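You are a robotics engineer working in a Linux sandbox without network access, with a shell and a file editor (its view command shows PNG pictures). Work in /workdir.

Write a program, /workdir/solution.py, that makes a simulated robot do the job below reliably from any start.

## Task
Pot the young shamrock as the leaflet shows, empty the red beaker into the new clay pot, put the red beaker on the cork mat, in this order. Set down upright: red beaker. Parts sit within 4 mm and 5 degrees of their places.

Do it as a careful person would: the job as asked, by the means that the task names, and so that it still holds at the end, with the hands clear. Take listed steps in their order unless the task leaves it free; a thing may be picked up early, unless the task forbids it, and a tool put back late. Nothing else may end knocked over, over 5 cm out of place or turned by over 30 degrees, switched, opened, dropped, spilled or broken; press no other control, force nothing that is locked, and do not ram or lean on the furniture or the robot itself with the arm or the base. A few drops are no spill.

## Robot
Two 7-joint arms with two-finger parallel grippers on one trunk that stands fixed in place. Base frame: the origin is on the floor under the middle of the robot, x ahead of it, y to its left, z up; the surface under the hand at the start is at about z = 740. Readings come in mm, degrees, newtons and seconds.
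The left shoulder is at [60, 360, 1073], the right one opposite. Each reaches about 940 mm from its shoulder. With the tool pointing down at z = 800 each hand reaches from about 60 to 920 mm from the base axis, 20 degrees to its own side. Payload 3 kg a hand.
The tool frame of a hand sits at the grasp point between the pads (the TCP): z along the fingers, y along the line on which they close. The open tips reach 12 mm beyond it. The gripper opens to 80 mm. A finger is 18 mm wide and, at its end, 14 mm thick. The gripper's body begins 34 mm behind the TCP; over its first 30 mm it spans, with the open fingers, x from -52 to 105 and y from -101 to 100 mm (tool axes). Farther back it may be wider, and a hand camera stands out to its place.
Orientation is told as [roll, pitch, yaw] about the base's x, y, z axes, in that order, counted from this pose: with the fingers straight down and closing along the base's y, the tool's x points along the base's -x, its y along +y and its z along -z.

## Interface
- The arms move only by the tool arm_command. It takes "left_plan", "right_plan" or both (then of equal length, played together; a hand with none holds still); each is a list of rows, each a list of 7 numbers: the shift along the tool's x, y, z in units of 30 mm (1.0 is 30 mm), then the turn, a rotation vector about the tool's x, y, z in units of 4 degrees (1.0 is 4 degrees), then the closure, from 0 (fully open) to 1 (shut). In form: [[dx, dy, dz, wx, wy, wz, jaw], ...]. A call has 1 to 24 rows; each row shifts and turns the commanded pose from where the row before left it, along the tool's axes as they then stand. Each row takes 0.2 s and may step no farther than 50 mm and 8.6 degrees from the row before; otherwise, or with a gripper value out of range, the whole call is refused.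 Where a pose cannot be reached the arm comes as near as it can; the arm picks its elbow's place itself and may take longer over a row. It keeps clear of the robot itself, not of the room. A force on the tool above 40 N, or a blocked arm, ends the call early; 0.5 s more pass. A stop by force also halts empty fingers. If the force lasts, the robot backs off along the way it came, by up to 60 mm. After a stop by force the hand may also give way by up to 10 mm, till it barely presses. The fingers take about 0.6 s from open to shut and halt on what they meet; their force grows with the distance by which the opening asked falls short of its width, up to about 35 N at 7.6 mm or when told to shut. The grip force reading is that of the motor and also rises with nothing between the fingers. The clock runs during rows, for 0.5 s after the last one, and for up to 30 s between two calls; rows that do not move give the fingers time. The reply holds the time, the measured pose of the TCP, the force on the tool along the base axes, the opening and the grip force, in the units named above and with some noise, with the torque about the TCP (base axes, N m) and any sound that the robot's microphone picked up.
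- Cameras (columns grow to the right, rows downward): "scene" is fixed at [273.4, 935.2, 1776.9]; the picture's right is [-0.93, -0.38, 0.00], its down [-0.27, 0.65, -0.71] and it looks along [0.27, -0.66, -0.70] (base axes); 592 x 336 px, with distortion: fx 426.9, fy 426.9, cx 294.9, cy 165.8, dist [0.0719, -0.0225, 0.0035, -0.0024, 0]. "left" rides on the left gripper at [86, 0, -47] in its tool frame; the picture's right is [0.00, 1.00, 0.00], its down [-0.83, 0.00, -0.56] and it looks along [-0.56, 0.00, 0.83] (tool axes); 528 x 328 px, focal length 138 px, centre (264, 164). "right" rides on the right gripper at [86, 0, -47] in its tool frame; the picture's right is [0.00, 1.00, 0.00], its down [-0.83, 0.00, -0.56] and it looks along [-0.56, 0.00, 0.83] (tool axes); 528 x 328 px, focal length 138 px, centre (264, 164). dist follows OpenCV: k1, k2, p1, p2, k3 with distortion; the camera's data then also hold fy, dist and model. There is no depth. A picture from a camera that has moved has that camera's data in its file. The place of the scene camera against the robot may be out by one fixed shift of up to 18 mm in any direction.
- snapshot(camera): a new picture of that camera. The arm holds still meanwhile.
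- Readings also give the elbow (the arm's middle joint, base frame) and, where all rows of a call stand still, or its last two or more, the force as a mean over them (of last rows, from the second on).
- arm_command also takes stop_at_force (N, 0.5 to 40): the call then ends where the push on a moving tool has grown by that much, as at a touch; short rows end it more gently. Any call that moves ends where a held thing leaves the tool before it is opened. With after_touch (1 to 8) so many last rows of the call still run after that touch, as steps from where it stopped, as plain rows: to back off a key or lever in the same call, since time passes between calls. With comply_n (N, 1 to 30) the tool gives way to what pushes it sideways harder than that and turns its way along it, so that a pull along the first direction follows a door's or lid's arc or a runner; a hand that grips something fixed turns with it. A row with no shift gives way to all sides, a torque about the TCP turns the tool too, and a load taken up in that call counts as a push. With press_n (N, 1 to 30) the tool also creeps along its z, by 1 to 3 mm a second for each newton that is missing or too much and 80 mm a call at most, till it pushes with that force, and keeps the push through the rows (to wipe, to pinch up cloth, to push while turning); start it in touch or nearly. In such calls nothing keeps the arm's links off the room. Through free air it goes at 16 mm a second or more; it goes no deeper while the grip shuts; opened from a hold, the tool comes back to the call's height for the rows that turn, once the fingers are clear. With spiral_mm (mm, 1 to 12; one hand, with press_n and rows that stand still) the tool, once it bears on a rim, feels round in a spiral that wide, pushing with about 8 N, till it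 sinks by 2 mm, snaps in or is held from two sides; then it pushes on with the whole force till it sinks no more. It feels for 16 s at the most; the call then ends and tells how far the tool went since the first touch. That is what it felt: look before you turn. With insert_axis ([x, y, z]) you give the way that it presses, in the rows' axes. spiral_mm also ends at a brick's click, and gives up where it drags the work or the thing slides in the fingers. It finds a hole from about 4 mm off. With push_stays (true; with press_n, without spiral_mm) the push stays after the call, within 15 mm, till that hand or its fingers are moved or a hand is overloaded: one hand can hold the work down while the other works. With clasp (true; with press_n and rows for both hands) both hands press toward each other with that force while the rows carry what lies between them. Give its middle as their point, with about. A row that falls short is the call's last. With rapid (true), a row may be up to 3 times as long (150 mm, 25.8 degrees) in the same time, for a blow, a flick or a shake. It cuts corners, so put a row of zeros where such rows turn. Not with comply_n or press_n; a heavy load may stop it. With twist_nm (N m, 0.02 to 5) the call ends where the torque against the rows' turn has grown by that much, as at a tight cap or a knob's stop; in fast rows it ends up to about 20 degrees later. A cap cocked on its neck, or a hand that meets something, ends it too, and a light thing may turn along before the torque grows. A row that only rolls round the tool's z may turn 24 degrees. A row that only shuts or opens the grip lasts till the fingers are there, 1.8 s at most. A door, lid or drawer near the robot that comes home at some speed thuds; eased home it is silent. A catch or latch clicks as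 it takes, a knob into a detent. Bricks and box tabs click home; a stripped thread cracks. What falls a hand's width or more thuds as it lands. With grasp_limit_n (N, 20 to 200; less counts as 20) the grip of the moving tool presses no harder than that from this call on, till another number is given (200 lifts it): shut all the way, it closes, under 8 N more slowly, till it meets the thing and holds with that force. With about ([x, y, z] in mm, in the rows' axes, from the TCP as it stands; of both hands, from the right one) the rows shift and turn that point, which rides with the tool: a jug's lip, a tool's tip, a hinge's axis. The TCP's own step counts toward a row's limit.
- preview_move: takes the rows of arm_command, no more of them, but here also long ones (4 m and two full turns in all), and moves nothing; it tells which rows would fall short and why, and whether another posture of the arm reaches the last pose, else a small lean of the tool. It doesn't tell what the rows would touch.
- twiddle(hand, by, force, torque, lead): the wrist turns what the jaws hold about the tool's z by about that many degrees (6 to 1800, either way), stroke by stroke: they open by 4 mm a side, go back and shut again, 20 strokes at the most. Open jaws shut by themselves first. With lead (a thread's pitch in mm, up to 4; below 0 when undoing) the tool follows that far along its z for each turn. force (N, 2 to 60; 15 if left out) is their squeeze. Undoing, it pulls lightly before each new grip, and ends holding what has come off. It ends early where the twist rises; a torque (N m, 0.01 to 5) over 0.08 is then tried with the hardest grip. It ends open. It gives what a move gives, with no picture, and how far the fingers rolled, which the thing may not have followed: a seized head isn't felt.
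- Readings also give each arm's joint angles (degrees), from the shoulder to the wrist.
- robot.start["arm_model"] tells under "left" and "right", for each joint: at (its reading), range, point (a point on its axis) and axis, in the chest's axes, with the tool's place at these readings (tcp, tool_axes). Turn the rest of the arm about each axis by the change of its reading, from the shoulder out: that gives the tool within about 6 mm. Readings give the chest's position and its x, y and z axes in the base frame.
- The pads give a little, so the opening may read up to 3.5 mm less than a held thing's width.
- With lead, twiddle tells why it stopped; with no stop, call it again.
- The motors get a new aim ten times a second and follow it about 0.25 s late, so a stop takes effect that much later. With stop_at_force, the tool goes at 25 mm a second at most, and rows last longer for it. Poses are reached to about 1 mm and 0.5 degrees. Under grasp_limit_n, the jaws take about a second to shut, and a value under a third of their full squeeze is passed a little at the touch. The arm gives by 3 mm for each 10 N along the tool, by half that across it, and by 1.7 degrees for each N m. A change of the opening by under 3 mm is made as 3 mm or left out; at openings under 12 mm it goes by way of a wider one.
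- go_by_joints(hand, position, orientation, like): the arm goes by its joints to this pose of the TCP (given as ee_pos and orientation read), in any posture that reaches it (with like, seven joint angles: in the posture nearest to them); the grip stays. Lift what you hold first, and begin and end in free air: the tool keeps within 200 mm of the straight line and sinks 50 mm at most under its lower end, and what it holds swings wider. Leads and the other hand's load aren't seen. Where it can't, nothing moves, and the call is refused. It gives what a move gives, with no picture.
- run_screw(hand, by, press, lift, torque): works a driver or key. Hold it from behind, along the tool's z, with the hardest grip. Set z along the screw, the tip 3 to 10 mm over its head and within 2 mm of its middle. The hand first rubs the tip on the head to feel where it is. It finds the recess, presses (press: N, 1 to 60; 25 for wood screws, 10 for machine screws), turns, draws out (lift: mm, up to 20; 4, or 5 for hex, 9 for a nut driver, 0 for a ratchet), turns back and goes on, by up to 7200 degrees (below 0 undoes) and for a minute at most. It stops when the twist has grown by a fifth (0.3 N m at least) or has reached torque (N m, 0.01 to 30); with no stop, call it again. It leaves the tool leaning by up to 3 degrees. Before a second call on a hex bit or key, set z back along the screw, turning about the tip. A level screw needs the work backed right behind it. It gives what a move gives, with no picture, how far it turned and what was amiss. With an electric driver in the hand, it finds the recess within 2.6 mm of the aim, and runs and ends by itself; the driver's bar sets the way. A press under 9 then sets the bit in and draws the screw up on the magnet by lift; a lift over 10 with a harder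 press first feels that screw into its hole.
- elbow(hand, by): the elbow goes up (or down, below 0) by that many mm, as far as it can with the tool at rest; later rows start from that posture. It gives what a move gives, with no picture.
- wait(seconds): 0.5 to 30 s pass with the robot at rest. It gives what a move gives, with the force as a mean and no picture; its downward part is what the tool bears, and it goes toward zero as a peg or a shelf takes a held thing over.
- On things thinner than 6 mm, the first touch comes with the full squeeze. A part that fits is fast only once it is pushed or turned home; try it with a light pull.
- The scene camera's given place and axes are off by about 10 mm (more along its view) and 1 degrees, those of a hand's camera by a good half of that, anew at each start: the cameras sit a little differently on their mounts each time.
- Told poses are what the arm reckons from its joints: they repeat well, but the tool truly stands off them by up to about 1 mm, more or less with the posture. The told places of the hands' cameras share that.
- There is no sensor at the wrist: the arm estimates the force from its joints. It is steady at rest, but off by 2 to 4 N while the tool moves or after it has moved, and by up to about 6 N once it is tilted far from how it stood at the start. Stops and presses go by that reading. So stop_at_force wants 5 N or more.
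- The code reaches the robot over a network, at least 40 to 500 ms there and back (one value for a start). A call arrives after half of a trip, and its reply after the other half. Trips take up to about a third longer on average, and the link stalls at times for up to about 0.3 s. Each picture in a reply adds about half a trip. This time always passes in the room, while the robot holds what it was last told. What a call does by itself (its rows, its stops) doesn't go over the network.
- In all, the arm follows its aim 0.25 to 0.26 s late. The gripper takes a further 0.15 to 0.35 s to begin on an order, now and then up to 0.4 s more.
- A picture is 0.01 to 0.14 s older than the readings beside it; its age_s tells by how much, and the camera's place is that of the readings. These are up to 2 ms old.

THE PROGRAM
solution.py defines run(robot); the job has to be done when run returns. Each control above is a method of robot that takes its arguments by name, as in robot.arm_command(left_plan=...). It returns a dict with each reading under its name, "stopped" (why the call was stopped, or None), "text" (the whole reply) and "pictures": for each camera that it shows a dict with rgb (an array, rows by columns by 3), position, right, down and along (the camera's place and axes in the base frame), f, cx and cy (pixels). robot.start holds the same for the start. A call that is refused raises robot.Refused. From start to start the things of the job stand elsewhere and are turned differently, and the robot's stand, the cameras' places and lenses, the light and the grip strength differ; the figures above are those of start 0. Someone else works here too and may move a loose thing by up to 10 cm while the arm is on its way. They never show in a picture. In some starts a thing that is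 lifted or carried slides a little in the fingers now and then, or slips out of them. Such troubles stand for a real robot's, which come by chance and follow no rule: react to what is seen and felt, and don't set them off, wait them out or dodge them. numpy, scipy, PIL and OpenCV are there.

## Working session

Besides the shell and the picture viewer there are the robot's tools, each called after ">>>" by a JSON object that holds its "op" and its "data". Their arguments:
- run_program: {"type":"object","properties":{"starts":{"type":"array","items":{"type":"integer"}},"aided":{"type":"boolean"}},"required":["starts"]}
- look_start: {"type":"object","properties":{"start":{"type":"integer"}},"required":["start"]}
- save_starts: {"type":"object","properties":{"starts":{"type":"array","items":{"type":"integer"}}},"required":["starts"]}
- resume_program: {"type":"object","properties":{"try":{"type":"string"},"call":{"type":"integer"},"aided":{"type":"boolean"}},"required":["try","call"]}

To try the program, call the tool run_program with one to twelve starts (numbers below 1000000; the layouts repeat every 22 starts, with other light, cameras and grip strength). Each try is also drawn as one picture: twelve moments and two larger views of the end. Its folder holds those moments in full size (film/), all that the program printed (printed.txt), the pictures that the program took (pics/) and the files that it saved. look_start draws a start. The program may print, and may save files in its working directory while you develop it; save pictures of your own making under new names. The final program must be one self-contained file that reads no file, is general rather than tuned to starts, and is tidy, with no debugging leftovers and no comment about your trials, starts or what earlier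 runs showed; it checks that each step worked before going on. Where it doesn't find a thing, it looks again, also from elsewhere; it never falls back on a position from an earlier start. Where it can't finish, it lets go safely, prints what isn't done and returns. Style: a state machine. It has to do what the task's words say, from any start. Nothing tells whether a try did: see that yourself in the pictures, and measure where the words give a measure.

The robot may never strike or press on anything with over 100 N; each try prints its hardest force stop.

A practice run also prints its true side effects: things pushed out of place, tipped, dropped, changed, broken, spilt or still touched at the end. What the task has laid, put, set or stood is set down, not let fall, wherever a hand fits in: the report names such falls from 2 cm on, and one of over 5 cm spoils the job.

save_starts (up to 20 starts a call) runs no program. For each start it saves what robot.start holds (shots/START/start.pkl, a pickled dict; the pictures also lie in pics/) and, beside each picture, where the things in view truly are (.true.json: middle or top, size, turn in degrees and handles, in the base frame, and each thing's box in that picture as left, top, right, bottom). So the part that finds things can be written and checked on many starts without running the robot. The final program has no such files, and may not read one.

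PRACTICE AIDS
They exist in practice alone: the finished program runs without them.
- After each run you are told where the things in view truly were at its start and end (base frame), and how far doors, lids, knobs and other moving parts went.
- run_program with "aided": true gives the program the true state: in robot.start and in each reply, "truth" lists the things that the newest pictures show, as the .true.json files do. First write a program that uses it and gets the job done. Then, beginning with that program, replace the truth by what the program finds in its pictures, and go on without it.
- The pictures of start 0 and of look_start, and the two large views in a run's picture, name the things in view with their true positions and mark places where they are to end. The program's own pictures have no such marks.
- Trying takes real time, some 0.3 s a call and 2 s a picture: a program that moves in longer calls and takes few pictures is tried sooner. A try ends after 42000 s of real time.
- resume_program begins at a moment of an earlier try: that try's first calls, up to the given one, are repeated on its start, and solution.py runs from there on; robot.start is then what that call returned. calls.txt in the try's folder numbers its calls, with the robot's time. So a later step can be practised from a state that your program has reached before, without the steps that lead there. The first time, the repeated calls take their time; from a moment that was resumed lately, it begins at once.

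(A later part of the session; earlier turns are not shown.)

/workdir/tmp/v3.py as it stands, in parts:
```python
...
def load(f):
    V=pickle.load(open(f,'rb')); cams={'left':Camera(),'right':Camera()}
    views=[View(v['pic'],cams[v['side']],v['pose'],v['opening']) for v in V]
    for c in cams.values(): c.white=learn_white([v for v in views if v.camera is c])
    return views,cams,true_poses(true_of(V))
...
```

```bash
cd /workdir && cat src/10_shapes.py; cat /tmp/bk1.py; cat /tmp/bk2.py; cat /tmp/pc.py; cat /tmp/ps.py
```

```text
# ------------------------------------------------------------------------------------------------------ things

def ring(radius, z, count=64):
    angles = np.linspace(0, 2 * np.pi, count, endpoint=False)
    return np.column_stack([radius * np.cos(angles), radius * np.sin(angles), np.full(count, float(z))])


def corners(box):
    """The corners of a box that is given by its spans along x, y and z."""
    return np.array(list(product(*box)), float)


def lattice(box, spacing):
    """Points all over the faces of a box."""
    points = np.array(list(product(*(np.linspace(a, b, int(np.ceil(abs(b - a) / spacing)) + 1) for a, b in box))))
    return points[np.isclose(points[:, :, None], np.array(box)).any(axis=(1, 2))]


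class Turned:
    """A round solid, given by its half section (radius, z); each hull lists the circles of a convex part of it."""
    SCALE, SIZE, FLOOR = 2, 400, 200

    def __init__(self, section, *hulls):
        section = np.array(section, float)
        solid = np.zeros((self.SIZE * self.SCALE,) * 2, np.uint8)
        cv2.fillPoly(solid, [np.rint((section + (0, self.FLOOR)) * self.SCALE).astype(np.int32)], 1)
        outside, inside = (cv2.distanceTransform(m, cv2.DIST_L2, cv2.DIST_MASK_PRECISE) for m in (1 - solid, solid))
        self.field = (outside - inside) / self.SCALE
        self.hulls = [np.vstack([ring(*circle) for circle in hull]) for hull in hulls or [section]]
        self.skin = np.vstack([ring(r, z, int(r / 2) + 1) for r, z in section])
        self.radius, self.height = section.max(axis=0)

    def distance(self, points):
        cells = np.stack([points[..., 2] + self.FLOOR, np.hypot(points[..., 0], points[..., 1])]) * self.SCALE
        rows, columns = np.clip(np.rint(cells).astype(int), 0, len(self.field) - 1)
        return self.field[rows, columns]


class Boxes:
    """A solid made of boxes, which may all lean by one angle about x."""

    def __init__(self, *boxes, lean=0.0):
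        self.boxes, self.axes = np.array(boxes, float), turning((lean, 0.0, 0.0))
        self.hulls = [lattice(box, 14) @ self.axes.T for box in boxes]
        self.skin = np.vstack(self.hulls)
        self.radius, self.height = np.hypot(*self.skin.T[:2]).max(), self.skin[:, 2].max()

    def distance(self, points):
        beyond = np.abs((points @ self.axes)[..., None, :] - self.boxes.mean(axis=2)) - np.ptp(self.boxes, axis=2) / 2
        return (np.linalg.norm(np.maximum(beyond, 0), axis=-1) + np.minimum(beyond.max(axis=-1), 0)).min(axis=-1)


class Stand(Boxes):
    """A box with a round recess."""

    def distance(self, points):
        recess = np.maximum(np.linalg.norm((points - RECESS)[..., :2], axis=-1) - 67.5, 6 - points[..., 2])
        return np.maximum(super().distance(points), -recess)


SHAPES = {
    "stand": Stand(((-87.7, 87.7), (-103.7, 103.7), (0, 20.2))),
    "saucer": Turned([(0, 0), (64.2, 0), (71.55, 26.2), (65.8, 26.2), (54.7, 4.5), (0, 4.5)]),
    "pot": Turned([(0, 0), (47, 0), (56, 34), (66, 68.6), (69, 68.6), (70.7, 85.4), (64.5, 85.4), (42.2, 7), (0, 7)],
                  [(47, 0), (66, 68.6)], [(69, 68.6), (70.7, 85.4)]),
    "drainage disc": Turned([(0, 0), (27.7, 0), (27.7, 11), (0, 11)]),
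    "coir disc": Turned([(0, 0), (27.7, 0), (27.7, 12), (0, 12)]),
    "shamrock": Turned([(0, 0), (22, 0), (27.5, 46), (48, 62), (48, 80), (42, 90), (29, 110), (16, 121), (0, 128)],
                       [(22.4, 0), (24.1, 5), (26.3, 18), (27.2, 32), (27.2, 40), (24.7, 46)]),
    "label": Boxes(((-27.7, 27.7), (-2, 2), (14, 43.4)), ((-7, 7), (-2, 2), (0, 14))),
    "block": Boxes(((-34, 34), (-25, 25), (0, 21))),
    "beaker": Turned([(0, 0), (25.8, 0), (26.7, 35), (27.6, 70), (28.5, 105), (29.4, 139.7), (27, 139.7), (23, 4),
                      (0, 4)]),
    "mat": Boxes(((-54.8, 54.8), (-54.8, 54.8), (0, 5))),
    "leaflet": Boxes(((-210, 210), (0, 4), (0, 297)), lean=-27.0),
}

# The places of the parts in the stand's frame, and how far the label's foot is above that of its block.
SLOT = np.array([0.0, -87.5, 21.0])
RECESS = np.array([0.0, 16.0, 0.0])
SEATS = {name: frame(RECESS + UP * height) for name, height in
         {"saucer": 6.0, "pot": 11.5, "drainage disc": 19.0, "coir disc": 31.0, "shamrock": 44.0}.items()}
SEATS["label"] = frame(SLOT - UP * 14)
LABEL_RISE = 7.0

# The gripper in its tool frame: housing, connector, camera and the camera's stalk.
PALM = [((-20, 20), (-100, 100), (-60, -34)), ((-28, 28), (-102, 102), (-155, -60)),
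        ((-52, -28), (-16, 16), (-80, -44)), ((72, 114), (-16, 16), (-82, -50)), ((28, 72), (-5, 5), (-98, -72))]
PALM_POINTS = np.vstack([lattice(box, 11 if box[2][1] > -55 else 22) for box in PALM])
LENS, GAZE = np.array([86.0, 0.0, -47.0]), np.array([-0.5633, 0.0, 0.8262])


def fingers(opening):
    """The boxes of both fingers in the tool frame."""
    sections = ((9, 14, (0, 12)), (10, 17, (-8, 0)), (10.5, 22, (-17, -8)), (10.5, 25, (-34, -17)))
    return [((-width, width), sorted((side * opening / 2, side * (opening / 2 + thickness))), span)
            for side in (1, -1) for width, thickness, span in sections]


def gripper_points(opening):
    return np.vstack([PALM_POINTS] + [lattice(box, 9) for box in fingers(opening)])


class World(dict):
    """The poses of the things, by name."""

    def without(self, *names):
        return World({name: pose for name, pose in self.items() if name not in names})

    def moved(self, name, pose):
        return World({**self, name: pose})

    def distance(self, points, limit=60.0, table=True):
        """How far the points are from the nearest thing or the table, up to a limit."""
        flat = points.reshape(-1, 3)
        nearest = np.minimum(flat[:, 2] - TABLE, limit) if table else np.full(len(flat), limit)
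        for name, pose in self.items():
            shape = SHAPES[name]
            offset, span = flat - place_of(pose), shape.radius + limit + shape.height * np.hypot(*pose[:2, 2])
            near = (offset[:, 0] ** 2 + offset[:, 1] ** 2 < span ** 2) & (offset[:, 2] < shape.height + span)
            nearest[near] = np.minimum(nearest[near], shape.distance(offset[near] @ pose[:3, :3]))
        return nearest.reshape(points.shape[:-1])

    def clearance(self, poses, points, limit=25.0, table=True):
        """For each pose, the gap that is left round the points that ride with it."""
        return np.concatenate([self.distance(apply(poses[k:k + 200], points), limit, table).min(axis=1)
                               for k in range(0, len(poses), 200)])

    def settled(self, name, pose):
        """Where a thing comes to stand if it sinks straight down from a pose."""
        heights = np.append(np.arange(pose[2, 3] + 3, TABLE, -0.5), TABLE)
        sunk = np.array([upright(*place_of(pose)[:2], z, yaw_of(pose)) for z in heights])
        foot = SHAPES[name].skin[SHAPES[name].skin[:, 2] < 1] / 2
        blocked = self.without(name).clearance(sunk, foot, table=False) < 0
        return sunk[np.append(blocked[1:], True).argmax()]


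import sys,re,time; sys.path.insert(0,'/workdir')
from show import *
D=pickle.load(open('/workdir/tmp/bk.pkl','rb'))
NOM=inverse(HANDLING['beaker'].grips[0].tool)
sel=[o for i,o in enumerate(D) if o[0][4:] in ('start1013','start337') or i%9==0]
for r,i,c,tt,tb in sel:
    v=vload(r,i); B=v.tool@NOM; v.load=World({'beaker':B})
    f=fit([v],v.load,{'beaker':(0,0,3,0,6,0)},FAR,about=v.tool)['beaker']; H=inverse(v.tool)@f.pose
    piv=np.degrees(np.arctan2(H[2,2],H[0,2]))-np.degrees(np.arctan2(NOM[2,2],NOM[0,2]))
    v.load=World({'beaker':f.pose}); g=fit_brim(v); cc=apply(inverse(v.tool)@g.pose,UP[None]*70)[0]
    print(r[4:].replace('start',''),i,'t%.0f'%tb,'true x%.0f z%.1f p%s'%(c[0],c[2],tt if tb<1 else '-'),'| s%.2f/%d piv %.1f x%.0f z%.1f'%(f.support,f.count,piv,cc[0],cc[2]))
import sys,re,time; sys.path.insert(0,'/workdir')
from show import *
D=pickle.load(open('/workdir/tmp/bk.pkl','rb'))
NOM=inverse(HANDLING['beaker'].grips[0].tool)
def raw(view,pose):
    heights=np.arange(115.0,165.0,0.25); away = bearing(view.tool[:3, 2] @ pose[:3, :3])
    wall = np.array([28.5 * heading(away + aside) for aside in range(-50, 51, 5)])[:, None] + heights[:, None] * UP
    red = view.sample(view.likeness("beaker"), view.project(apply(pose, wall)))
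    return np.percentile(heights[np.cumsum(red - 0.5, axis=1).argmax(axis=1)], 75),np.mean(red[:, :20] > 0.5)
R={}
for r,i,c,tt,tb in D:
    v=vload(r,i); h,s=raw(v,v.tool@NOM); R.setdefault(r,[]).append((i,h-139.7,c[0]-12,s,v.opening,tt if tb<1 else -1,tb))
pickle.dump(R,open('/workdir/tmp/bk2.pkl','wb'))
for r,L in R.items():
    L=np.array(L); ok=L[:,3]>.55
    if L[:,2].max()>3.5: print(r[4:],' '.join('%.1f/%.0f%s'%(h,t,'?'*int(s<.55)) for i,h,t,s,*_ in L))
    else: print(r[4:],'first %.1f'%L[0,1],'range %.1f..%.1f'%(L[ok,1].min(),L[ok,1].max()),'up %.1f..%.1f'%(L[ok&(L[:,6]<5),1].min(),L[ok&(L[:,6]<5),1].max()),'true %.1f'%L[:,2].mean(),'n',len(L),ok.sum(),'piv',L[:,5].max())
import sys; sys.path.insert(0,'/workdir')
from show import *
import re
def go(r):
    L=open(glob.glob('/workdir/runs/%s/log.txt'%r)[0]).read().split('\n'); on=False; vs=[]
    for l in L:
        if ' POUR (' in l: on=True; print('  ',l[l.find('POUR'):][:40])
        m=re.search(r'weigh_up v(\d+)',l)
        if on and m:
            v=vload(r,m[1]); T=v.truth; B=v.load['beaker']; t=T['beaker']; e=np.array(t['centre'])-apply(B,UP[None]*70)[0]
            Bt=shifted(B,e); P=upright(*T['shamrock']['centre'][:2],784,T['shamrock']['yaw']); W=World({'shamrock':P})
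            rim=apply(Bt,ring(29.4,139.7)); lip=rim[rim[:,2].argmin()]-(*T['pot']['centre'][:2],751.5)
            print('   v%s tilt %.0f plant %s y%d pot %s  err(tool) %s  lip r%.0f z%.0f rel%.0f  gap beaker %.0f hand %.0f'%(m[1],tilt_of(B),np.array(T['shamrock']['centre'][:2],int),T['shamrock']['yaw'],np.array(T['pot']['centre'][:2],int),np.round(e@v.tool[:3,:3]).astype(int),np.hypot(*lip[:2]),lip[2],(bearing(lip)-T['shamrock']['yaw'])%360,W.distance(apply(Bt,SHAPES['beaker'].skin),table=False).min(),W.distance(apply(v.tool,gripper_points(53)),table=False).min()))
        if 'POURED' in l: on=False
for r in sys.argv[1:]: print(r); go(r)
import re,glob,sys,numpy as np
R=[]
for f in sorted(glob.glob('runs/*/log.txt')):
    n=int(f.split('/')[1][:3])
    if n<int(sys.argv[1]): continue
    L=open(f).read().split('\n'); cur=None; k=0; yaw=0
    for l in L:
        m=re.search(r'SEEN .* yaw (-?\d+)$',l)
        if m: yaw=float(m[1])
        m=re.search(r'POUR \((\d+), (-?\d+), (\d+)\) az (-?\d+) plant-rel (\d+) e\((.*?)\) e\((.*?)\) TRUEMISS \((.*?),(.*?)\)',l)
        if m: cur=m
        m=re.search(r'POURED TRUEMISS \((.*?),(.*?)\)',l)
        if m and cur:
            k+=1; d=np.array([float(m[1])-float(cur[8]),float(m[2])-float(cur[9])]); a=np.radians(float(cur[4])-yaw); r=-np.array([np.cos(a),np.sin(a)])
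            R.append((np.linalg.norm(d),f.split('/')[1],k,cur[1],cur[2],cur[3],'az',cur[4],'away %.1f across %.1f'%(d@r,r[0]*d[1]-r[1]*d[0]),'end %.1f'%np.hypot(float(m[1]),float(m[2])),'beak',cur[7])); cur=None
print(len(R),np.percentile([r[0] for r in R],[50,75,90,95]).round(1))
for r in sorted(R)[::-1][:14]: print('%.1f'%r[0],*r[1:])
```

```bash
cd /workdir && cat debug_tail.py; cat /tmp/wk.py; python3 /tmp/ps.py 110; python3 /tmp/bk2.py | head -50
```

```text
import pickle as _pk, traceback as _tb, time as _time
def tilt_of(pose): return np.degrees(np.arccos(np.clip(pose[2, 2], -1.0, 1.0)))
_NAMES={'wooden pot stand':'stand','yellow name label':'label','glazed saucer':'saucer','new clay pot':'pot','drainage disc':'drainage disc','coir disc':'coir disc','young shamrock':'shamrock','red beaker':'beaker','cork mat':'mat','little label block':'block','leaflet':'leaflet'}
class _Spy:
    def __init__(s,r):
        s.r=r; s.start=r.start; s.Refused=r.Refused; s.T={}; s.U={}; s.t=0; s.job=None; s.f=open('log.txt','w'); s.n=0; s.views=0; s.take(r.start,'start',{})
    def log(s,*a): print('%5.1f #%d'%(s.t,s.n),*a,file=s.f,flush=True)
    def take(s,rep,what,kw):
        s.t=rep.get('time_s',s.t); j=s.job
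        if rep.get('stopped'): s.log('   STOP',what,str(rep['stopped'])[:90])
        txt=rep.get('text','')
        for line in txt.split('\n'):
            if any(w in line.lower() for w in ('sound','heard','short','spiral','felt')): s.log('   TEXT',line[:5],line[line.find('can:')+4:][:110] if 'can:' in line else line[:160],np.round(rep.get(j.arm.side+'_joint angles',0)) if j and j.arm else '')
        for t in rep.get('truth') or []:
            k=_NAMES.get(t['name'])
            if 'tuft' in t['name']: s.U[t['name'][:3]]=t
            if not k or 'centre' not in t: continue
            o=s.T.get(k); s.T[k]=t
            if o and j and not (j.name==k and j.arm and j.arm.closure==1):
                d=np.subtract(t['centre'],o['centre'])
                if np.linalg.norm(d[:2])>2.5: s.log('   MOVED',k,o['centre'],d,'yaw',t['yaw']-o['yaw'],'tilt',t['tilt'],what,'tcp',np.round(place_of(j.arm.pose)-o['centre']) if j.arm else '', '->',np.round(np.subtract(rep.get(j.arm.side+'_ee_pos',(0,0,0)),o['centre'])) if j.arm else '')
    def __getattr__(s,n):
        f=getattr(s.r,n)
        def g(**k):
            s.n+=1
            try: rep=f(**k)
            except s.Refused as e: s.log('   REFUSED',n,str(e)[:150]); raise
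            s.take(rep,n,k); return rep
        return g
    def err(s,k,P):
        t=s.T.get(k)
        if not t or P is None: return '?'
        h={'shamrock':23,'leaflet':0}.get(k,SHAPES[k].height/2); d=apply(P,UP[None]*h)[0]-t['centre']
        per={'stand':360,'mat':90,'label':360,'shamrock':360}.get(k)
        return 'e(%.1f,%.1f,%.1f'%tuple(d)+(' y%.0f'%((yaw_of(P)-t['yaw']+per/2)%per-per/2) if per else '')+(' t%.0f/%d'%(tilt_of(P),t['tilt']) if t['tilt'] or tilt_of(P)>.5 else '')+')'
    def miss(s,k):
        if k not in s.T or 'stand' not in s.T: return ''
        b=s.T['mat' if k=='beaker' else 'stand']; t=s.T[k]; P=upright(*b['centre'][:2],740,b['yaw'])@SEATS.get(k,np.eye(4))
        return 'TRUEMISS (%.1f,%.1f) z%d tilt%d'%(*((t['centre']-place_of(P))@P[:3,:3])[:2],t['foot_top_z'][0],t['tilt'])
def run(robot):
    S=_Spy(robot); job=S.job=Job(S); G=globals(); last={}
    def wrapf(n):
        f=G[n]
        def g(*a,**k):
            r=f(*a,**k); last[n]=r; return r
        G[n]=g
    for n in ('fit','fit_foliage','search','measure','fit_holes','fit_brim','fit_fallen'): wrapf(n)
    def F(k,w='measure'):
        r=last.get('fit',{}).get(k) if w=='fit' else last.get(w); return 's%.2f/%d %s'%(r.support,r.count,S.err(k,r.pose)) if r else ''
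    def wrap(n,after):
        f=getattr(job,n)
        def g(*a,**k):
            t0=_time.process_time(); r=f(*a,**k); m=after(r,*a)
            if m is not None: S.log(n,m,'(%.0fs cpu)'%(_time.process_time()-t0) if n=='choose' else '')
            return r
        g.__name__=n; setattr(job,n,g)
    def looked(v,arm):
        S.views+=1
        if SAVE: _pk.dump(dict(rgb=v.rgb.astype(np.uint8),told=v.told,f=v.focal,c=v.centre,tool=v.tool,opening=v.opening,joints=arm.joints,load=dict(v.load),mount=v.camera.mount,white=v.camera.white,side=arm.side,world=dict(job.world),truth=dict(S.T)),open('v%03d.pkl'%S.views,'wb'))
    wrap('look',looked)
    nm=lambda r:getattr(r,'__name__',r)
    wrap('survey',lambda r:' '.join(k[:4]+S.err(k,p) for k,p in job.world.items() if k!='leaflet')+' mounts %s'%[np.round(place_of(c.mount),1).tolist() for c in job.cameras.values()])
    wrap('choose',lambda r:'== %s: PRESS'%job.todo[0] if nm(r)=='press' else '== NO TRANSFER' if not job.transfer else r and '== %s: %s %s grip%d cost%.0f %s'%(job.todo[0],job.name,job.arm.side,[np.allclose(g.tool,job.transfer.grip) for g in HANDLING[job.name].grips].index(True),job.transfer.cost,'' if job.asides is None else 'ASIDE %s'%np.round(place_of(job.asides[0,0]))))
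    wrap('dump',lambda r:'DUMPED -> %s %s'%(nm(r),[(S.T[k]['centre'],S.T[k]['tilt']) for k in DISCS]+[np.round(place_of(job.delivery.goal[0]))]))
    wrap('inspect',lambda r,k,*a:'v%d INSPECT %s %s %s'%(S.views,k,bool(r),F(k,'fit_fallen')))
    for n in ('approach','carry','divert','pour','recover'): wrap(n,lambda r:'-> '+nm(r) if nm(r) in('recover','divert','choose') else None)
    def slid():
        t=S.T.get(job.name); n=inverse(job.transfer.grip); h={'shamrock':23}.get(job.name,SHAPES[job.name].height/2)
        return np.round(apply(inverse(job.arm.pose),np.array([t['centre']]))[0]-apply(n,UP[None]*h)[0],1) if t else ''
    wrap('grasp',lambda r:'open %.1f -> %s intool %s'%(job.arm.opening,nm(r),slid()))
    wrap('set_down',lambda r:'-> %s goal z%.0f %s'%(nm(r),job.delivery.goal[0,2,3],S.miss(job.name)))
    jd=job.judge
    def judge():
        k=job.todo[0]
        if k!='soil' and job.miss()<20:
            B=job.world['stand']; S.log('SEEN',k,'%.1f'%job.miss(),'seen (%.1f,%.1f)'%tuple((place_of(job.world[k]-B@SEATS[k])@B[:3,:3])[:2]) if k in SEATS else '',S.miss(k),'yaw %.0f'%yaw_of(B))
        return jd()
    job.judge=judge
    wrap('confirm',lambda r,k,v:'v%d %s %s %s'%(S.views,k,r,F(k))) 
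    wrap('weigh_up',lambda r,v:'v%d %s o%.1f prior%s %s'%(S.views,r,v.opening,S.err(job.name,v.load[job.name]),F(job.name,'fit_brim' if job.name=='beaker' else 'measure')))
    wrap('examine',lambda r,k,*a:'v%d %s %s '%(S.views,k,bool(r))+('%.2f %s'%(last['fit_foliage'].support,S.err(k,last['fit_foliage'].pose)) if k=='shamrock' and 'fit_foliage' in last else F(k)))
    wrap('find',lambda r,k,*a:None if r and job.ground is None else 'v%d %s %s %.2f %s'%(S.views,k,r,last.get('search',(0,0))[1],F(k,'fit_holes' if k[0]=='d' else 'fit')))
    wrap('seek',lambda r,k:'v%d %s %s %s'%(S.views,k,bool(r),S.err(k,job.world.get(k))))
    wrap('watch',lambda r,v:'v%d doubted %s'%(S.views,job.doubted) if job.doubted else None)
    ffs=job.feel_for_slot
    def feel(tool):
        n=S.n; r=ffs(tool); S.log('DABS',(S.n-n+1)//3,None if r is None else np.round(place_of(r-tool)@job.delivery.goal[0,:3,:3],1)[:2],'tilt',S.T['label']['tilt']); return r
    job.feel_for_slot=feel
    wrap('travel',lambda r,*a:None if r else 'FAILED')
    pour=job.pour
    def poured():
        G_=pourings(job.world); k_=np.abs(G_-job.delivery.goal)[:,:,:2].sum(axis=(1,2,3)).argmin(); R=apply(job.delivery.goal[-1],ring(29,140)); az=bearing(R[R[:,2].argmin()]-place_of(job.world['pot'])); S.log('POUR',POURS[k_],'az %.0f plant-rel %.0f'%(az,(az-S.T['shamrock']['yaw'])%360),S.err('pot',job.world['pot']),S.err('beaker',job.arm.pose@job.held),S.miss('shamrock')); r=pour(); S.log('POURED',S.miss('shamrock'),S.miss('coir disc'),S.miss('pot')); return r
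    job.pour=poured
    nud=job.nudge
    def nudged():
        k=job.todo[0]; a=S.miss(k); g=job.delivery.goal; w=job.miss(); r=nud(); S.log('NUDGE',k,a,'>',S.miss(k),'way %.1f az %.0f'%(w+1,bearing(place_of(g[1]-g[0]))-S.T['stand']['yaw']),nm(r),S.miss('pot')); return r
    job.nudge=nudged
    rel=job.release
    def release():
        k=job.name
        if not job.holding() or not job.delivery: return rel()
        cen=lambda:np.array(S.T[k]['centre'],float)
        g=place_of(job.delivery.goal[0])+UP*{'shamrock':23}.get(k,SHAPES[k].height/2); a=cen(); t=S.T[k]['tilt']; o=job.arm.opening; P=job.arm.pose; rel(); b=cen()
        y=unit((job.delivery.goal[0] if k in DISCS else P)[:3,1]*(1,1,0))*(-1 if k in DISCS else 1); ax=np.column_stack([np.cross(UP,y),y,UP])
        S.log('REL',k[:4],'g%d'%[np.allclose(x.tool,job.transfer.grip) for x in HANDLING[k].grips].index(True),'o%.1f t%d'%(o,t),*np.round((a-g)@ax,1),'>',*np.round((b-g)@ax,1))
    job.release=release
    HOOK(job,S)
    try: job.run()
    except Exception: S.log(_tb.format_exc()); print(_tb.format_exc()[-300:])
    if not job.todo and AFTER:
        pot=place_of(job.world['pot'])
        for d in ((0,0,290),(-110,-90,250),(-110,90,250)): job.look_from(pot+d,pot+UP*40)
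        job.park(job.arm)
    S.log('END todo',job.todo,job.flaws,' '.join(k[:4]+' '+S.miss(k)[9:] for k in list(SEATS)+['beaker']))
SAVE=AFTER=True
def HOOK(job,S): pass
exec(open('/tmp/pl.py').read())
for n in range(22):
    W=full(n); arms=arms_of(n); print(n,int(bool(workable(arms,W,W['stand']))),end=' | ',flush=True)
102 [0.  1.  1.4 2.3]
6.1 132_start1013 2 50 60 30 az 74 away 5.5 across 2.6 end 4.2 beak -2.9,1.0,-3.1 t0/4
4.2 113_start327 3 350 60 65 az 94 away 4.1 across 0.8 end 4.0 beak -1.5,-0.5,-1.5 t0/4
3.1 125_start350 2 280 60 65 az 82 away 0.6 across 3.1 end 4.8 beak -0.3,-1.2,0.2
2.9 132_start1013 1 230 -60 65 az -108 away 2.6 across -1.3 end 3.9 beak -0.6,0.8,-0.1 t0/3
2.3 119_start327 2 190 -60 30 az -66 away 2.3 across 0.1 end 1.2 beak -0.4,-1.1,-0.6 t1/3
2.3 111_start321 2 200 60 30 az 61 away -0.0 across 2.3 end 2.2 beak 0.1,0.6,-0.0
2.0 113_start327 21 200 -60 48 az -58 away 1.7 across -1.0 end 2.1 beak 0.5,-1.2,0.5 t0/1
1.4 120_start335 1 120 -60 65 az -96 away 1.1 across -0.9 end 1.4 beak 0.5,-0.1,-0.5
1.4 124_start342 2 60 60 48 az 58 away -1.4 across 0.3 end 1.3 beak 0.4,0.1,-0.8
1.4 121_start337 2 30 60 30 az 84 away 0.9 across 1.1 end 1.1 beak -2.0,0.8,-3.0 t0/4
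1.4 125_start344 1 0 60 65 az 83 away 0.9 across 1.1 end 0.7 beak 0.0,-1.5,0.4
1.4 125_start347 2 260 -60 30 az -86 away -1.1 across -0.9 end 1.7 beak -0.2,0.1,0.2
1.4 113_start326 1 340 -60 65 az -110 away 1.2 across -0.6 end 1.1 beak -0.7,-0.1,-0.6
1.4 112_start313 2 280 60 30 az 70 away -1.3 across 0.5 end 2.6 beak 0.2,0.7,-1.0 t0/1
start327 2.3/1 2.3/0 1.8/0 1.8/-0 0.3/-1 0.8/-0 0.6/-0 0.1/0? 0.1/-1 0.8/-0 -0.4/0 1.6/2 1.3/3 1.6/3 1.1/3? 1.3/3 1.3/3 1.1/3 5.6/7 9.1/10 1.6/1 1.3/0 0.8/-0 0.8/0 1.1/-0 0.8/0 0.8/1 0.8/0 0.8/-0 1.1/1 1.1/0 0.8/1 0.6/0 1.3/0 1.6/1
start330 first 0.8 range 0.1..0.8 up 0.3..0.8 true 0.2 n 17 17 piv 0.0
start331 first 0.8 range -0.2..0.8 up 0.1..0.8 true -0.7 n 17 17 piv 0.0
start332 first 0.3 range 0.1..1.3 up 0.3..1.3 true 0.1 n 16 16 piv 0.0
start333 first 0.8 range -0.4..1.3 up 0.1..1.3 true 1.2 n 18 14 piv 2.0
start334 0.6/0 0.3/0 0.1/-0 -0.4/-1 0.1/-1 0.3/1 5.8/4 5.8/4 1.1/0 1.1/1 1.1/0 0.8/0 0.8/1 0.8/0 1.1/1 0.8/1 0.8/1 0.8/0 1.1/1 1.1/0
start335 first 1.3 range 0.8..2.1 up 1.1..1.3 true 0.9 n 16 15 piv 0.0
start336 first 0.1 range -0.2..0.3 up 0.1..0.3 true -0.4 n 16 16 piv 1.0
start337 -0.2/1 0.1/1 -1.9/-1 -2.4/-1? 0.1/3? 0.8/4 0.6/3 0.6/2 0.3/3 3.1/9 3.3/10 3.1/9 3.3/9 3.1/9 3.3/10 3.6/10 1.8/2 1.8/1
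start338 0.8/-0 -0.9/-2 -1.4/-2 -1.7/-2 -2.4/-1 -1.2/-1 3.1/2 2.8/2 3.1/2 2.8/3 3.1/2 2.8/2 2.8/2 2.8/1 5.6/4 5.3/5 1.8/1 1.8/2
start339 first 0.8 range -5.9..0.8 up 0.6..0.8 true -0.1 n 16 15 piv 1.0
start340 first 0.3 range -1.9..2.6 up 0.3..2.6 true 0.7 n 22 22 piv 3.0
start340 first 0.8 range 0.8..1.1 up 0.8..1.1 true 0.2 n 2 2 piv 0.0
start340 first 0.1 range 0.1..0.1 up 0.1..0.1 true -0.2 n 2 2 piv 0.0
start341 first 0.3 range -8.4..0.6 up 0.3..0.6 true 0.2 n 16 16 piv 1.0
start342 first 0.8 range 0.6..1.1 up 0.6..0.8 true 0.3 n 17 16 piv 0.0
start343 first 0.3 range -0.2..0.6 up 0.1..0.3 true -0.5 n 16 16 piv 1.0
start344 0.8/1 -3.7/-4 0.3/-1 0.3/-0 -0.7/-1 -1.4/-0? -0.7/-0 0.1/-1 -0.2/-0 0.6/-0 0.3/-0 0.1/-0 0.1/0 0.3/1 0.1/1 0.1/1 0.1/1 0.1/1 0.1/1 6.1/7 1.3/1 1.3/1 1.1/1 1.1/1
start346 first 1.1 range 0.1..2.3 up 0.6..2.3 true 0.8 n 18 17 piv 2.0
start347 first 1.3 range -0.9..1.6 up 0.6..1.6 true 0.1 n 20 18 piv 1.0
start348 first 0.3 range 0.3..1.3 up 0.3..1.3 true 1.1 n 18 17 piv 1.0
start349 first 0.8 range 0.6..1.6 up 0.6..1.6 true 0.2 n 22 21 piv 1.0
start350 -9.4/0 -6.4/-1 1.1/-0 1.1/-0 1.1/-0 1.1/-0 1.3/-1 -0.4/-1 -10.9/-0 -0.7/0 0.6/0 3.6/2 3.8/3 4.1/2 3.6/2 4.1/2 3.8/2 4.1/3 4.6/4 4.3/4 1.3/-0 1.3/-0
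start351 first 0.1 range -4.7..0.1 up -0.4..0.1 true -0.4 n 17 16 piv 1.0
start362 first 1.6 range 1.3..2.1 up 1.3..2.1 true 0.2 n 6 6 piv 1.0
start367 first 0.8 range 0.8..1.1 up 0.8..1.1 true 0.4 n 2 2 piv 0.0
start1004 1.1/1 1.8/-0 3.6/0 3.6/0 1.6/0 -13.2/-0 2.6/-1 3.8/0 2.8/1 2.6/2 1.1/2 2.8/2 0.6/3 2.1/2 0.8/2 2.6/2 6.3/6 6.3/5 0.8/-0 1.1/-0
start1005 first -0.2 range -0.9..-0.2 up -0.7..-0.2 true -0.1 n 16 14 piv 2.0
start1013 -1.2/0 -1.4/-0 -1.7/-1 -2.2/-0? -2.4/-0 2.6/5 2.6/5 2.6/4 2.1/4 2.1/5 6.1/10 6.6/9 6.8/11 6.8/10 7.3/10 11.8/15 1.3/1 1.3/1
start1014 first 0.8 range -0.2..1.6 up 0.8..1.6 true 0.1 n 16 14 piv 1.0
```

```bash
cd /workdir && cat show.py | head -60; python3 - <<'E'
import pickle
D=pickle.load(open('/workdir/tmp/bk.pkl','rb'))
print(len(D))
for r,i,c,tt,tb in D:
    if r[4:] in('start1013','start337'): print(r,i,c.round(1),tt,round(tb))
E
```

```text
# show.py run  v1:name[,name] v2:... -> tmp/a.png
import sys,glob,pickle; sys.path.insert(0,'/workdir')
for m in sorted(glob.glob('/workdir/src/*.py')): exec(open(m).read())
from tools import up,save,sheet
tilt_of=lambda p:np.degrees(np.arccos(np.clip(p[2,2],-1,1)))
def vload(run,i):
    d=pickle.load(open(sorted(glob.glob('/workdir/runs/%s*/v%03d.pkl'%(run,int(i))),key=len)[0],'rb')); c=Camera(); c.mount=d['mount']; c.white=d['white']
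    T=d['told']; v=View(dict(rgb=d['rgb'],position=T[:3,3],right=T[:3,0],down=T[:3,1],along=T[:3,2],f=d['f'],cx=d['c'][0]+.5,cy=d['c'][1]+.5),c,d['tool'],d['opening'],World(d['load']))
    v.world=World(d['world']); v.world.update(v.load); v.truth=d['truth']; v.side=d['side']; return v
def overlay(v,W,names,k=2,crop=None):
    im=up(np.clip((v.rgb/255)**.75*255,0,255).astype(np.uint8),k).copy(); allu=[]
    for n in names:
        X,u,N=v.outline(n,W[n],W if n not in v.load else v.load); s,ok=v.edges(n,u,N,1.5); allu.append(v.project(apply(W[n],SHAPES[n].skin)))
        for p,o,t in zip(u,ok,s): cv2.circle(im,tuple(np.rint((p+.5)*k-.5).astype(int).tolist()),0 if k<3 else 1,(0,255,0) if o and abs(t)<.9 else (255,0,255),-1)
    if crop and allu:
        c=np.clip(np.median(allu[0],axis=0),crop,(528-crop,328-crop)).astype(int); im=im[(c[1]-crop)*k:(c[1]+crop)*k,(c[0]-crop)*k:(c[0]+crop)*k]
    return np.ascontiguousarray(im[::-1,::-1])
ALIAS={k[:4]:k for k in SHAPES}
if __name__=='__main__':
    ims=[]; k=1; crop=None; cols=3
    for a in sys.argv[1:]:
        if a.startswith('k='): k=int(a[2:])
        elif a.startswith('crop='): crop=int(a[5:])
        elif a.startswith('cols='): cols=int(a[5:])
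        elif '_' in a: run=a
        else:
            i,_,n=a.partition(':'); v=vload(run,i); ims.append(overlay(v,v.world,[ALIAS[x] for x in n.split(',') if x],k,crop))
    save('/workdir/tmp/a.png',sheet(ims,min(cols,len(ims))))
501
121_start337 69 [12.6  0.2  1.7] 0 0
121_start337 70 [12.5 -0.8  1.8] 0 0
121_start337 71 [11.1  1.   2.4] 100 100
121_start337 72 [10.9  0.5  3. ] 116 115
121_start337 73 [14.6 -0.2  3.1] 119 117
121_start337 74 [15.7 -0.3  3.5] 4 0
121_start337 75 [15.   0.3  3.3] 3 1
121_start337 76 [14.5 -0.6  2.5] 101 100
121_start337 77 [15.2  0.3  3.2] 117 115
121_start337 78 [20.6 -0.5  2.9] 120 118
121_start337 79 [21.7  0.   3.1] 122 120
121_start337 80 [20.7 -0.6  3.3] 125 122
121_start337 81 [21.1 -0.5  3.3] 127 125
121_start337 82 [21.1 -0.2  3.5] 130 128
121_start337 83 [21.6 -0.3  3.2] 4 0
121_start337 84 [21.8 -0.1  2.9] 4 0
121_start337 94 [14.  -0.2  2.7] 0 0
121_start337 95 [13.5 -0.2  2.1] 0 0
132_start1013 79 [12.1  0.7  0.7] 2 0
132_start1013 80 [11.8  0.   1.8] 2 0
132_start1013 81 [11.   0.2  2.1] 100 100
132_start1013 82 [11.6  0.   2.1] 116 115
132_start1013 83 [11.5  0.8  2.3] 119 117
132_start1013 84 [16.8  0.1  3.2] 4 0
132_start1013 85 [16.9  0.7  3.5] 4 0
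132_start1013 86 [16.3 -0.9  2.8] 102 100
132_start1013 87 [16.5 -1.4  3.4] 117 115
132_start1013 88 [17.  -1.3  3.8] 120 118
132_start1013 89 [21.8 -1.1  2.6] 122 120
132_start1013 90 [21.4 -1.1  3.2] 125 123
132_start1013 91 [22.7 -0.9  3.4] 126 125
132_start1013 92 [21.9 -1.2  3.3] 129 127
132_start1013 93 [22.   0.4  3.6] 4 0
132_start1013 94 [26.5 -0.   4. ] 4 0
132_start1013 104 [13.4  0.5  1.8] 0 0
132_start1013 105 [13.5  0.9  0.7] 0 0
```

```bash
cd /workdir && python3 show.py cols=3 k=1 132_start1013 79:beak 81:beak 83:beak 85:beak 88:beak 90:beak 121_start337 70:beak 75:beak 80:beak
```

```text
(no output)
```

View /workdir/tmp/a.png

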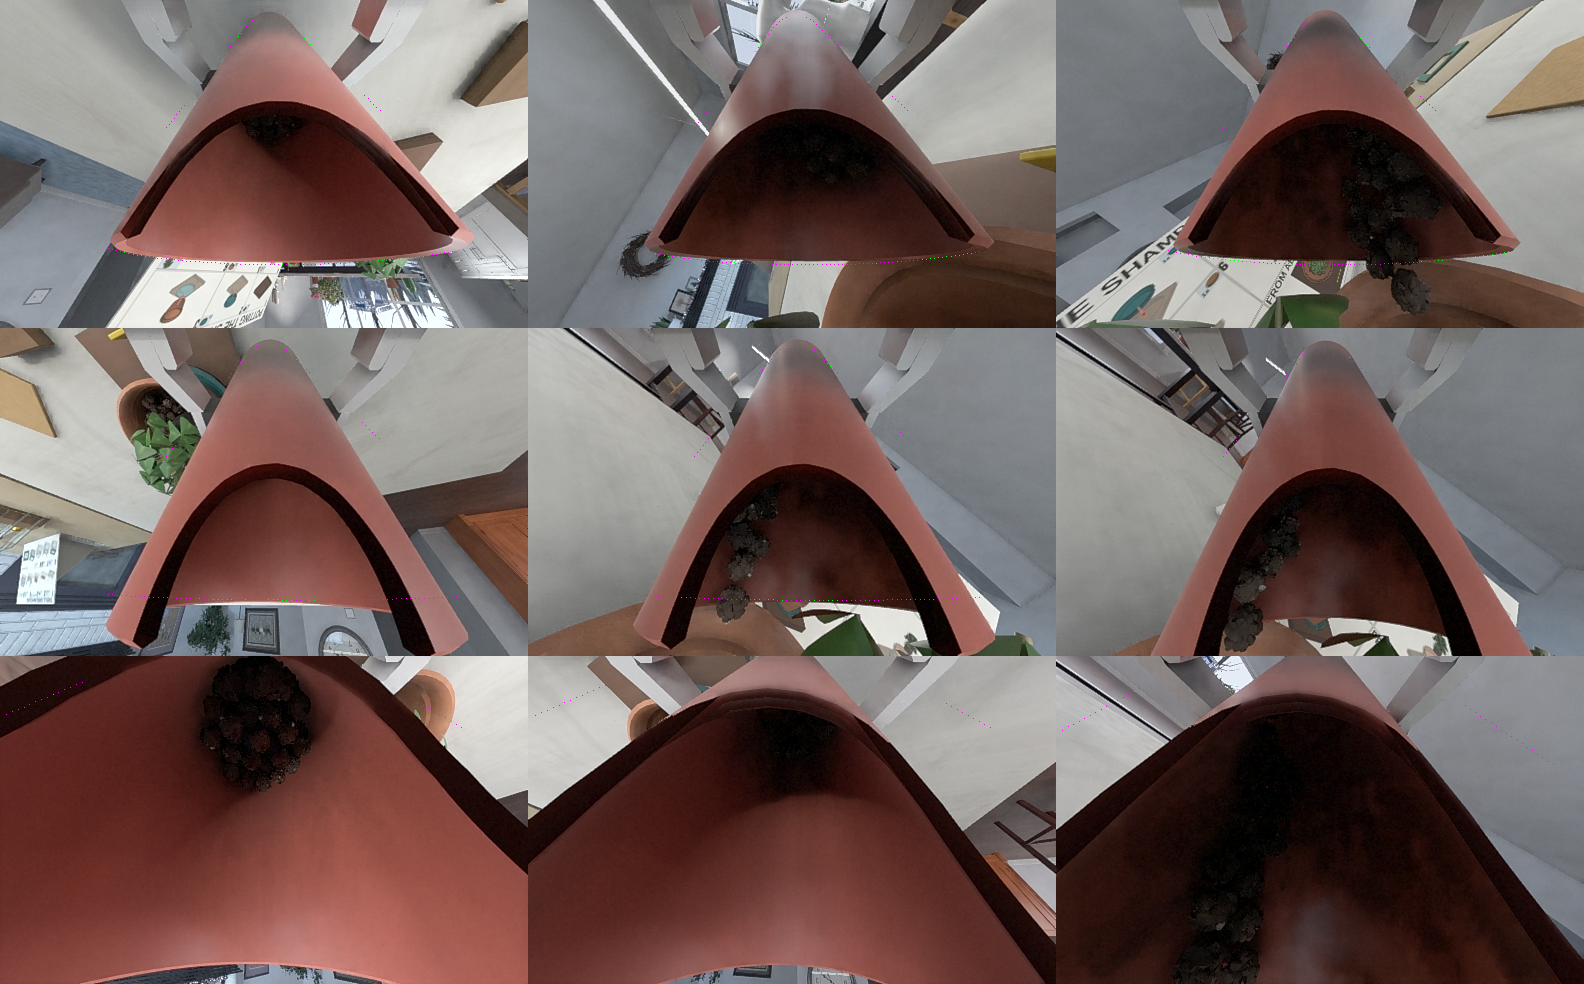

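```bash
cd /workdir && sed -n '/^class Arm/,$p' src/20_arm.py; python3 - <<'E'
import pickle,numpy as np
R=pickle.load(open('/workdir/tmp/bk2.pkl','rb'))
for r,L in R.items():
    L=np.array(L)
    if L[:,2].max()>3.5 or r[4:] in('start330','start331','start346','start340'): print(r[4:],' '.join('%.1f/%.0f%s'%(o,t,'u'*int(tb<5)) for i,h,t,s,o,tt,tb in L))
E
```

```text
class Arm:
    """One arm with its gripper. Both arms share one dict that holds the newest readings."""

    def __init__(self, robot, side, readings):
        self.robot, self.side, self.readings = robot, side, readings
        self.chain = Chain(readings["arm_model"][side], readings["chest position"], readings["chest axes"])
        self.outward = np.sign(self.chain.shoulder[1])
        self.closure, self.slipped = 0.0, False

    def read(self, name):
        return self.readings[self.side + "_" + name]

    @property
    def pose(self):
        axes = Rotation.from_euler("xyz", self.read("orientation"), degrees=True).as_matrix() @ POINTING_DOWN
        return frame(self.read("ee_pos"), axes)

    @property
    def joints(self):
        return np.radians(self.read("joint angles"))

    @property
    def opening(self):
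        return self.read("opening")

    @property
    def caution(self):
        """The share of its margins that a plan keeps: with a thing already in hand, a tighter way will do."""
        return 0.3 if self.closure == 1 else 1.0

    def command(self, rows, **options):
        self.readings.update(self.robot.arm_command(**{self.side + "_plan": rows}, **options))
        self.slipped |= "left the tool" in str(self.readings["stopped"])

    def follow(self, poses, step=30.0, turn=6.0, linger=1e-3, shake=0.0, **options):
        """Move through the poses, easing in and out. True if the tool got there.

        A row goes at most a step and a turn, and each leg lingers for at least so many rows. The tool may shake to
        and fro along its x on the way.
        """
        track = [self.pose] + list(poses)
        efforts = [max(*np.divide(apart(a, b), (step, turn)), linger) for a, b in zip(track, track[1:])]
        marks = np.concatenate([[0.0], np.cumsum(efforts)])
        calls = int(np.ceil(marks[-1] / 22))
        count = int(np.ceil(marks[-1] / calls + 1.6))
        pace = np.minimum(1.0, np.minimum(np.arange(1, count + 1), np.arange(count, 0, -1)) / 2.5)
        for call in range(calls):
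            rows, last = [], self.pose
            for row, mark in enumerate((call + np.cumsum(pace) / pace.sum()) * marks[-1] / calls, 1):
                leg = min(np.searchsorted(marks, mark), len(efforts)) - 1
                pose = blend(track[leg], track[leg + 1], (mark - marks[leg]) / efforts[leg])
                pose = pose @ frame((shake * (-1) ** row * (row < count), 0.0, 0.0))
                shift = last[:3, :3].T @ (place_of(pose) - place_of(last))
                rows.append([*(shift / 30).tolist(), *(turn_between(last, pose) / 4).tolist(), self.closure])
                last = pose
            self.command(rows, **options)
            distance, angle = apart(self.pose, last)
            if self.readings["stopped"] or distance > 5 or angle > 3:
                return False
        return True

    def swing(self, pose, joints):
        """Go by the joints to a pose, in the posture nearest to the given one. True if the tool got there."""
        angles = Rotation.from_matrix(pose[:3, :3] @ POINTING_DOWN).as_euler("xyz", degrees=True)
        try:
            self.readings.update(self.robot.go_by_joints(hand=self.side, position=place_of(pose).tolist(),
                                                         orientation=angles.tolist(),
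                                                         like=np.degrees(joints).tolist()))
        except self.robot.Refused:
            return False
        distance, angle = apart(self.pose, pose)
        return distance < 8 and angle < 4

    def set_jaws(self, opening, **options):
        self.closure = float(np.clip(1 - opening / 80, 0.0, 1.0))
        self.command([[0.0] * 6 + [self.closure]], **options)
        self.slipped = False


start327 52.4/1u 52.4/0u 53.6/0u 53.6/-0u 53.6/-1u 53.6/-0u 53.2/-0 53.2/0 53.2/-1 53.2/-0u 53.2/0u 52.8/2 52.8/3 52.8/3 52.8/3 52.8/3 52.8/3 52.8/3 52.4/7u 52.4/10u 52.8/1u 52.8/0u 52.8/-0 52.8/0 52.8/-0 52.8/0 52.8/1 52.8/0 52.8/-0 52.4/1u 52.4/0u 53.2/1u 53.2/0u 52.8/0u 52.8/1u
start330 53.8/0u 53.8/-0u 53.6/1 53.6/0 53.5/0 53.5/0u 53.5/0u 53.5/-0 53.5/0 53.5/0 53.5/0 53.5/0 53.5/0 53.5/0 53.5/0u 53.5/-0u 53.5/0u
start331 53.1/-1u 53.1/-0u 53.1/-0 53.0/-1 52.9/-1 52.9/-1u 53.0/-1u 53.0/-1u 52.9/-1 52.9/-1 53.0/0 52.9/-1 53.0/-0 53.0/-0 52.9/-1 52.9/-1u 52.9/-1u
start334 52.2/0u 52.2/0u 52.2/-0 51.9/-1 51.9/-1 51.9/1u 51.9/4u 51.9/4u 51.9/0u 51.9/1u 51.9/0 51.9/0 51.9/1 51.9/0 51.9/1 51.9/1 51.9/1 51.9/0u 51.9/1u 51.9/0u
start337 53.5/1u 53.5/1u 53.5/-1 53.2/-1 53.0/3 53.0/4u 53.0/3u 53.0/2 53.0/3 52.5/9 52.5/10 52.5/9 52.5/9 52.5/9 52.5/10u 52.5/10u 52.5/2u 52.5/1u
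start338 52.9/-0u 52.7/-2u 52.7/-2 52.7/-2 52.7/-1 52.7/-1u 52.4/2u 52.4/2 52.4/2 52.4/3 52.4/2 52.4/2 52.4/2 52.4/1 52.4/4u 52.4/5u 53.2/1u 53.2/2u
start340 52.9/0u 52.9/-0u 52.9/1u 52.9/0u 52.9/0 52.9/1 52.7/1 52.7/-0u 52.7/-0u 52.7/1 52.7/1 52.7/1 52.7/1 52.7/1 52.7/1 52.7/1 52.7/-0u 52.7/0u 52.7/1u 52.7/2u 52.1/0u 52.1/1u
start340 52.9/0u 52.9/0u
start340 52.9/-0u 53.1/0u
start344 53.4/1u 53.6/-4u 54.0/-1u 54.0/-0u 54.2/-1 54.0/-0 54.0/-0 54.0/-1u 54.0/-0u 54.0/-0u 54.0/-0u 54.0/-0 54.0/0 53.8/1 53.6/1 53.6/1 53.6/1 53.6/1 53.8/1u 53.4/7u 54.0/1u 54.0/1u 53.2/1u 53.2/1u
start346 52.8/1u 52.8/1u 52.8/0 52.6/1 52.6/1 52.6/1u 52.6/1u 52.6/1 52.6/0 52.6/0 52.6/1 52.6/1 52.6/0 52.6/1 52.6/1u 52.6/1u 52.4/2u 52.4/2u
start350 53.6/0u 53.6/-1u 52.9/-0u 52.9/-0u 52.9/-0 52.9/-0 52.6/-1 52.6/-1u 52.6/-0u 52.6/0u 52.6/0u 52.6/2 52.6/3 52.6/2 52.6/2 52.6/2 52.6/2 52.6/3 52.2/4u 52.6/4u 52.6/-0u 52.6/-0u
start1004 53.2/1u 53.2/-0u 53.5/0u 53.5/0u 53.5/0 53.5/-0 53.5/-1 53.5/0u 53.5/1u 53.5/2 53.5/2 53.5/2 53.5/3 53.5/2 53.5/2 53.5/2 52.8/6u 52.8/5u 53.2/-0u 53.2/-0u
start1013 53.7/0u 53.4/-0u 53.4/-1 53.4/-0 53.4/-0 52.8/5u 52.8/5u 52.8/4 52.8/4 52.8/5 52.5/10 52.5/9 52.5/11 52.5/10 52.5/10u 52.2/15u 53.1/1u 53.1/1u
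```

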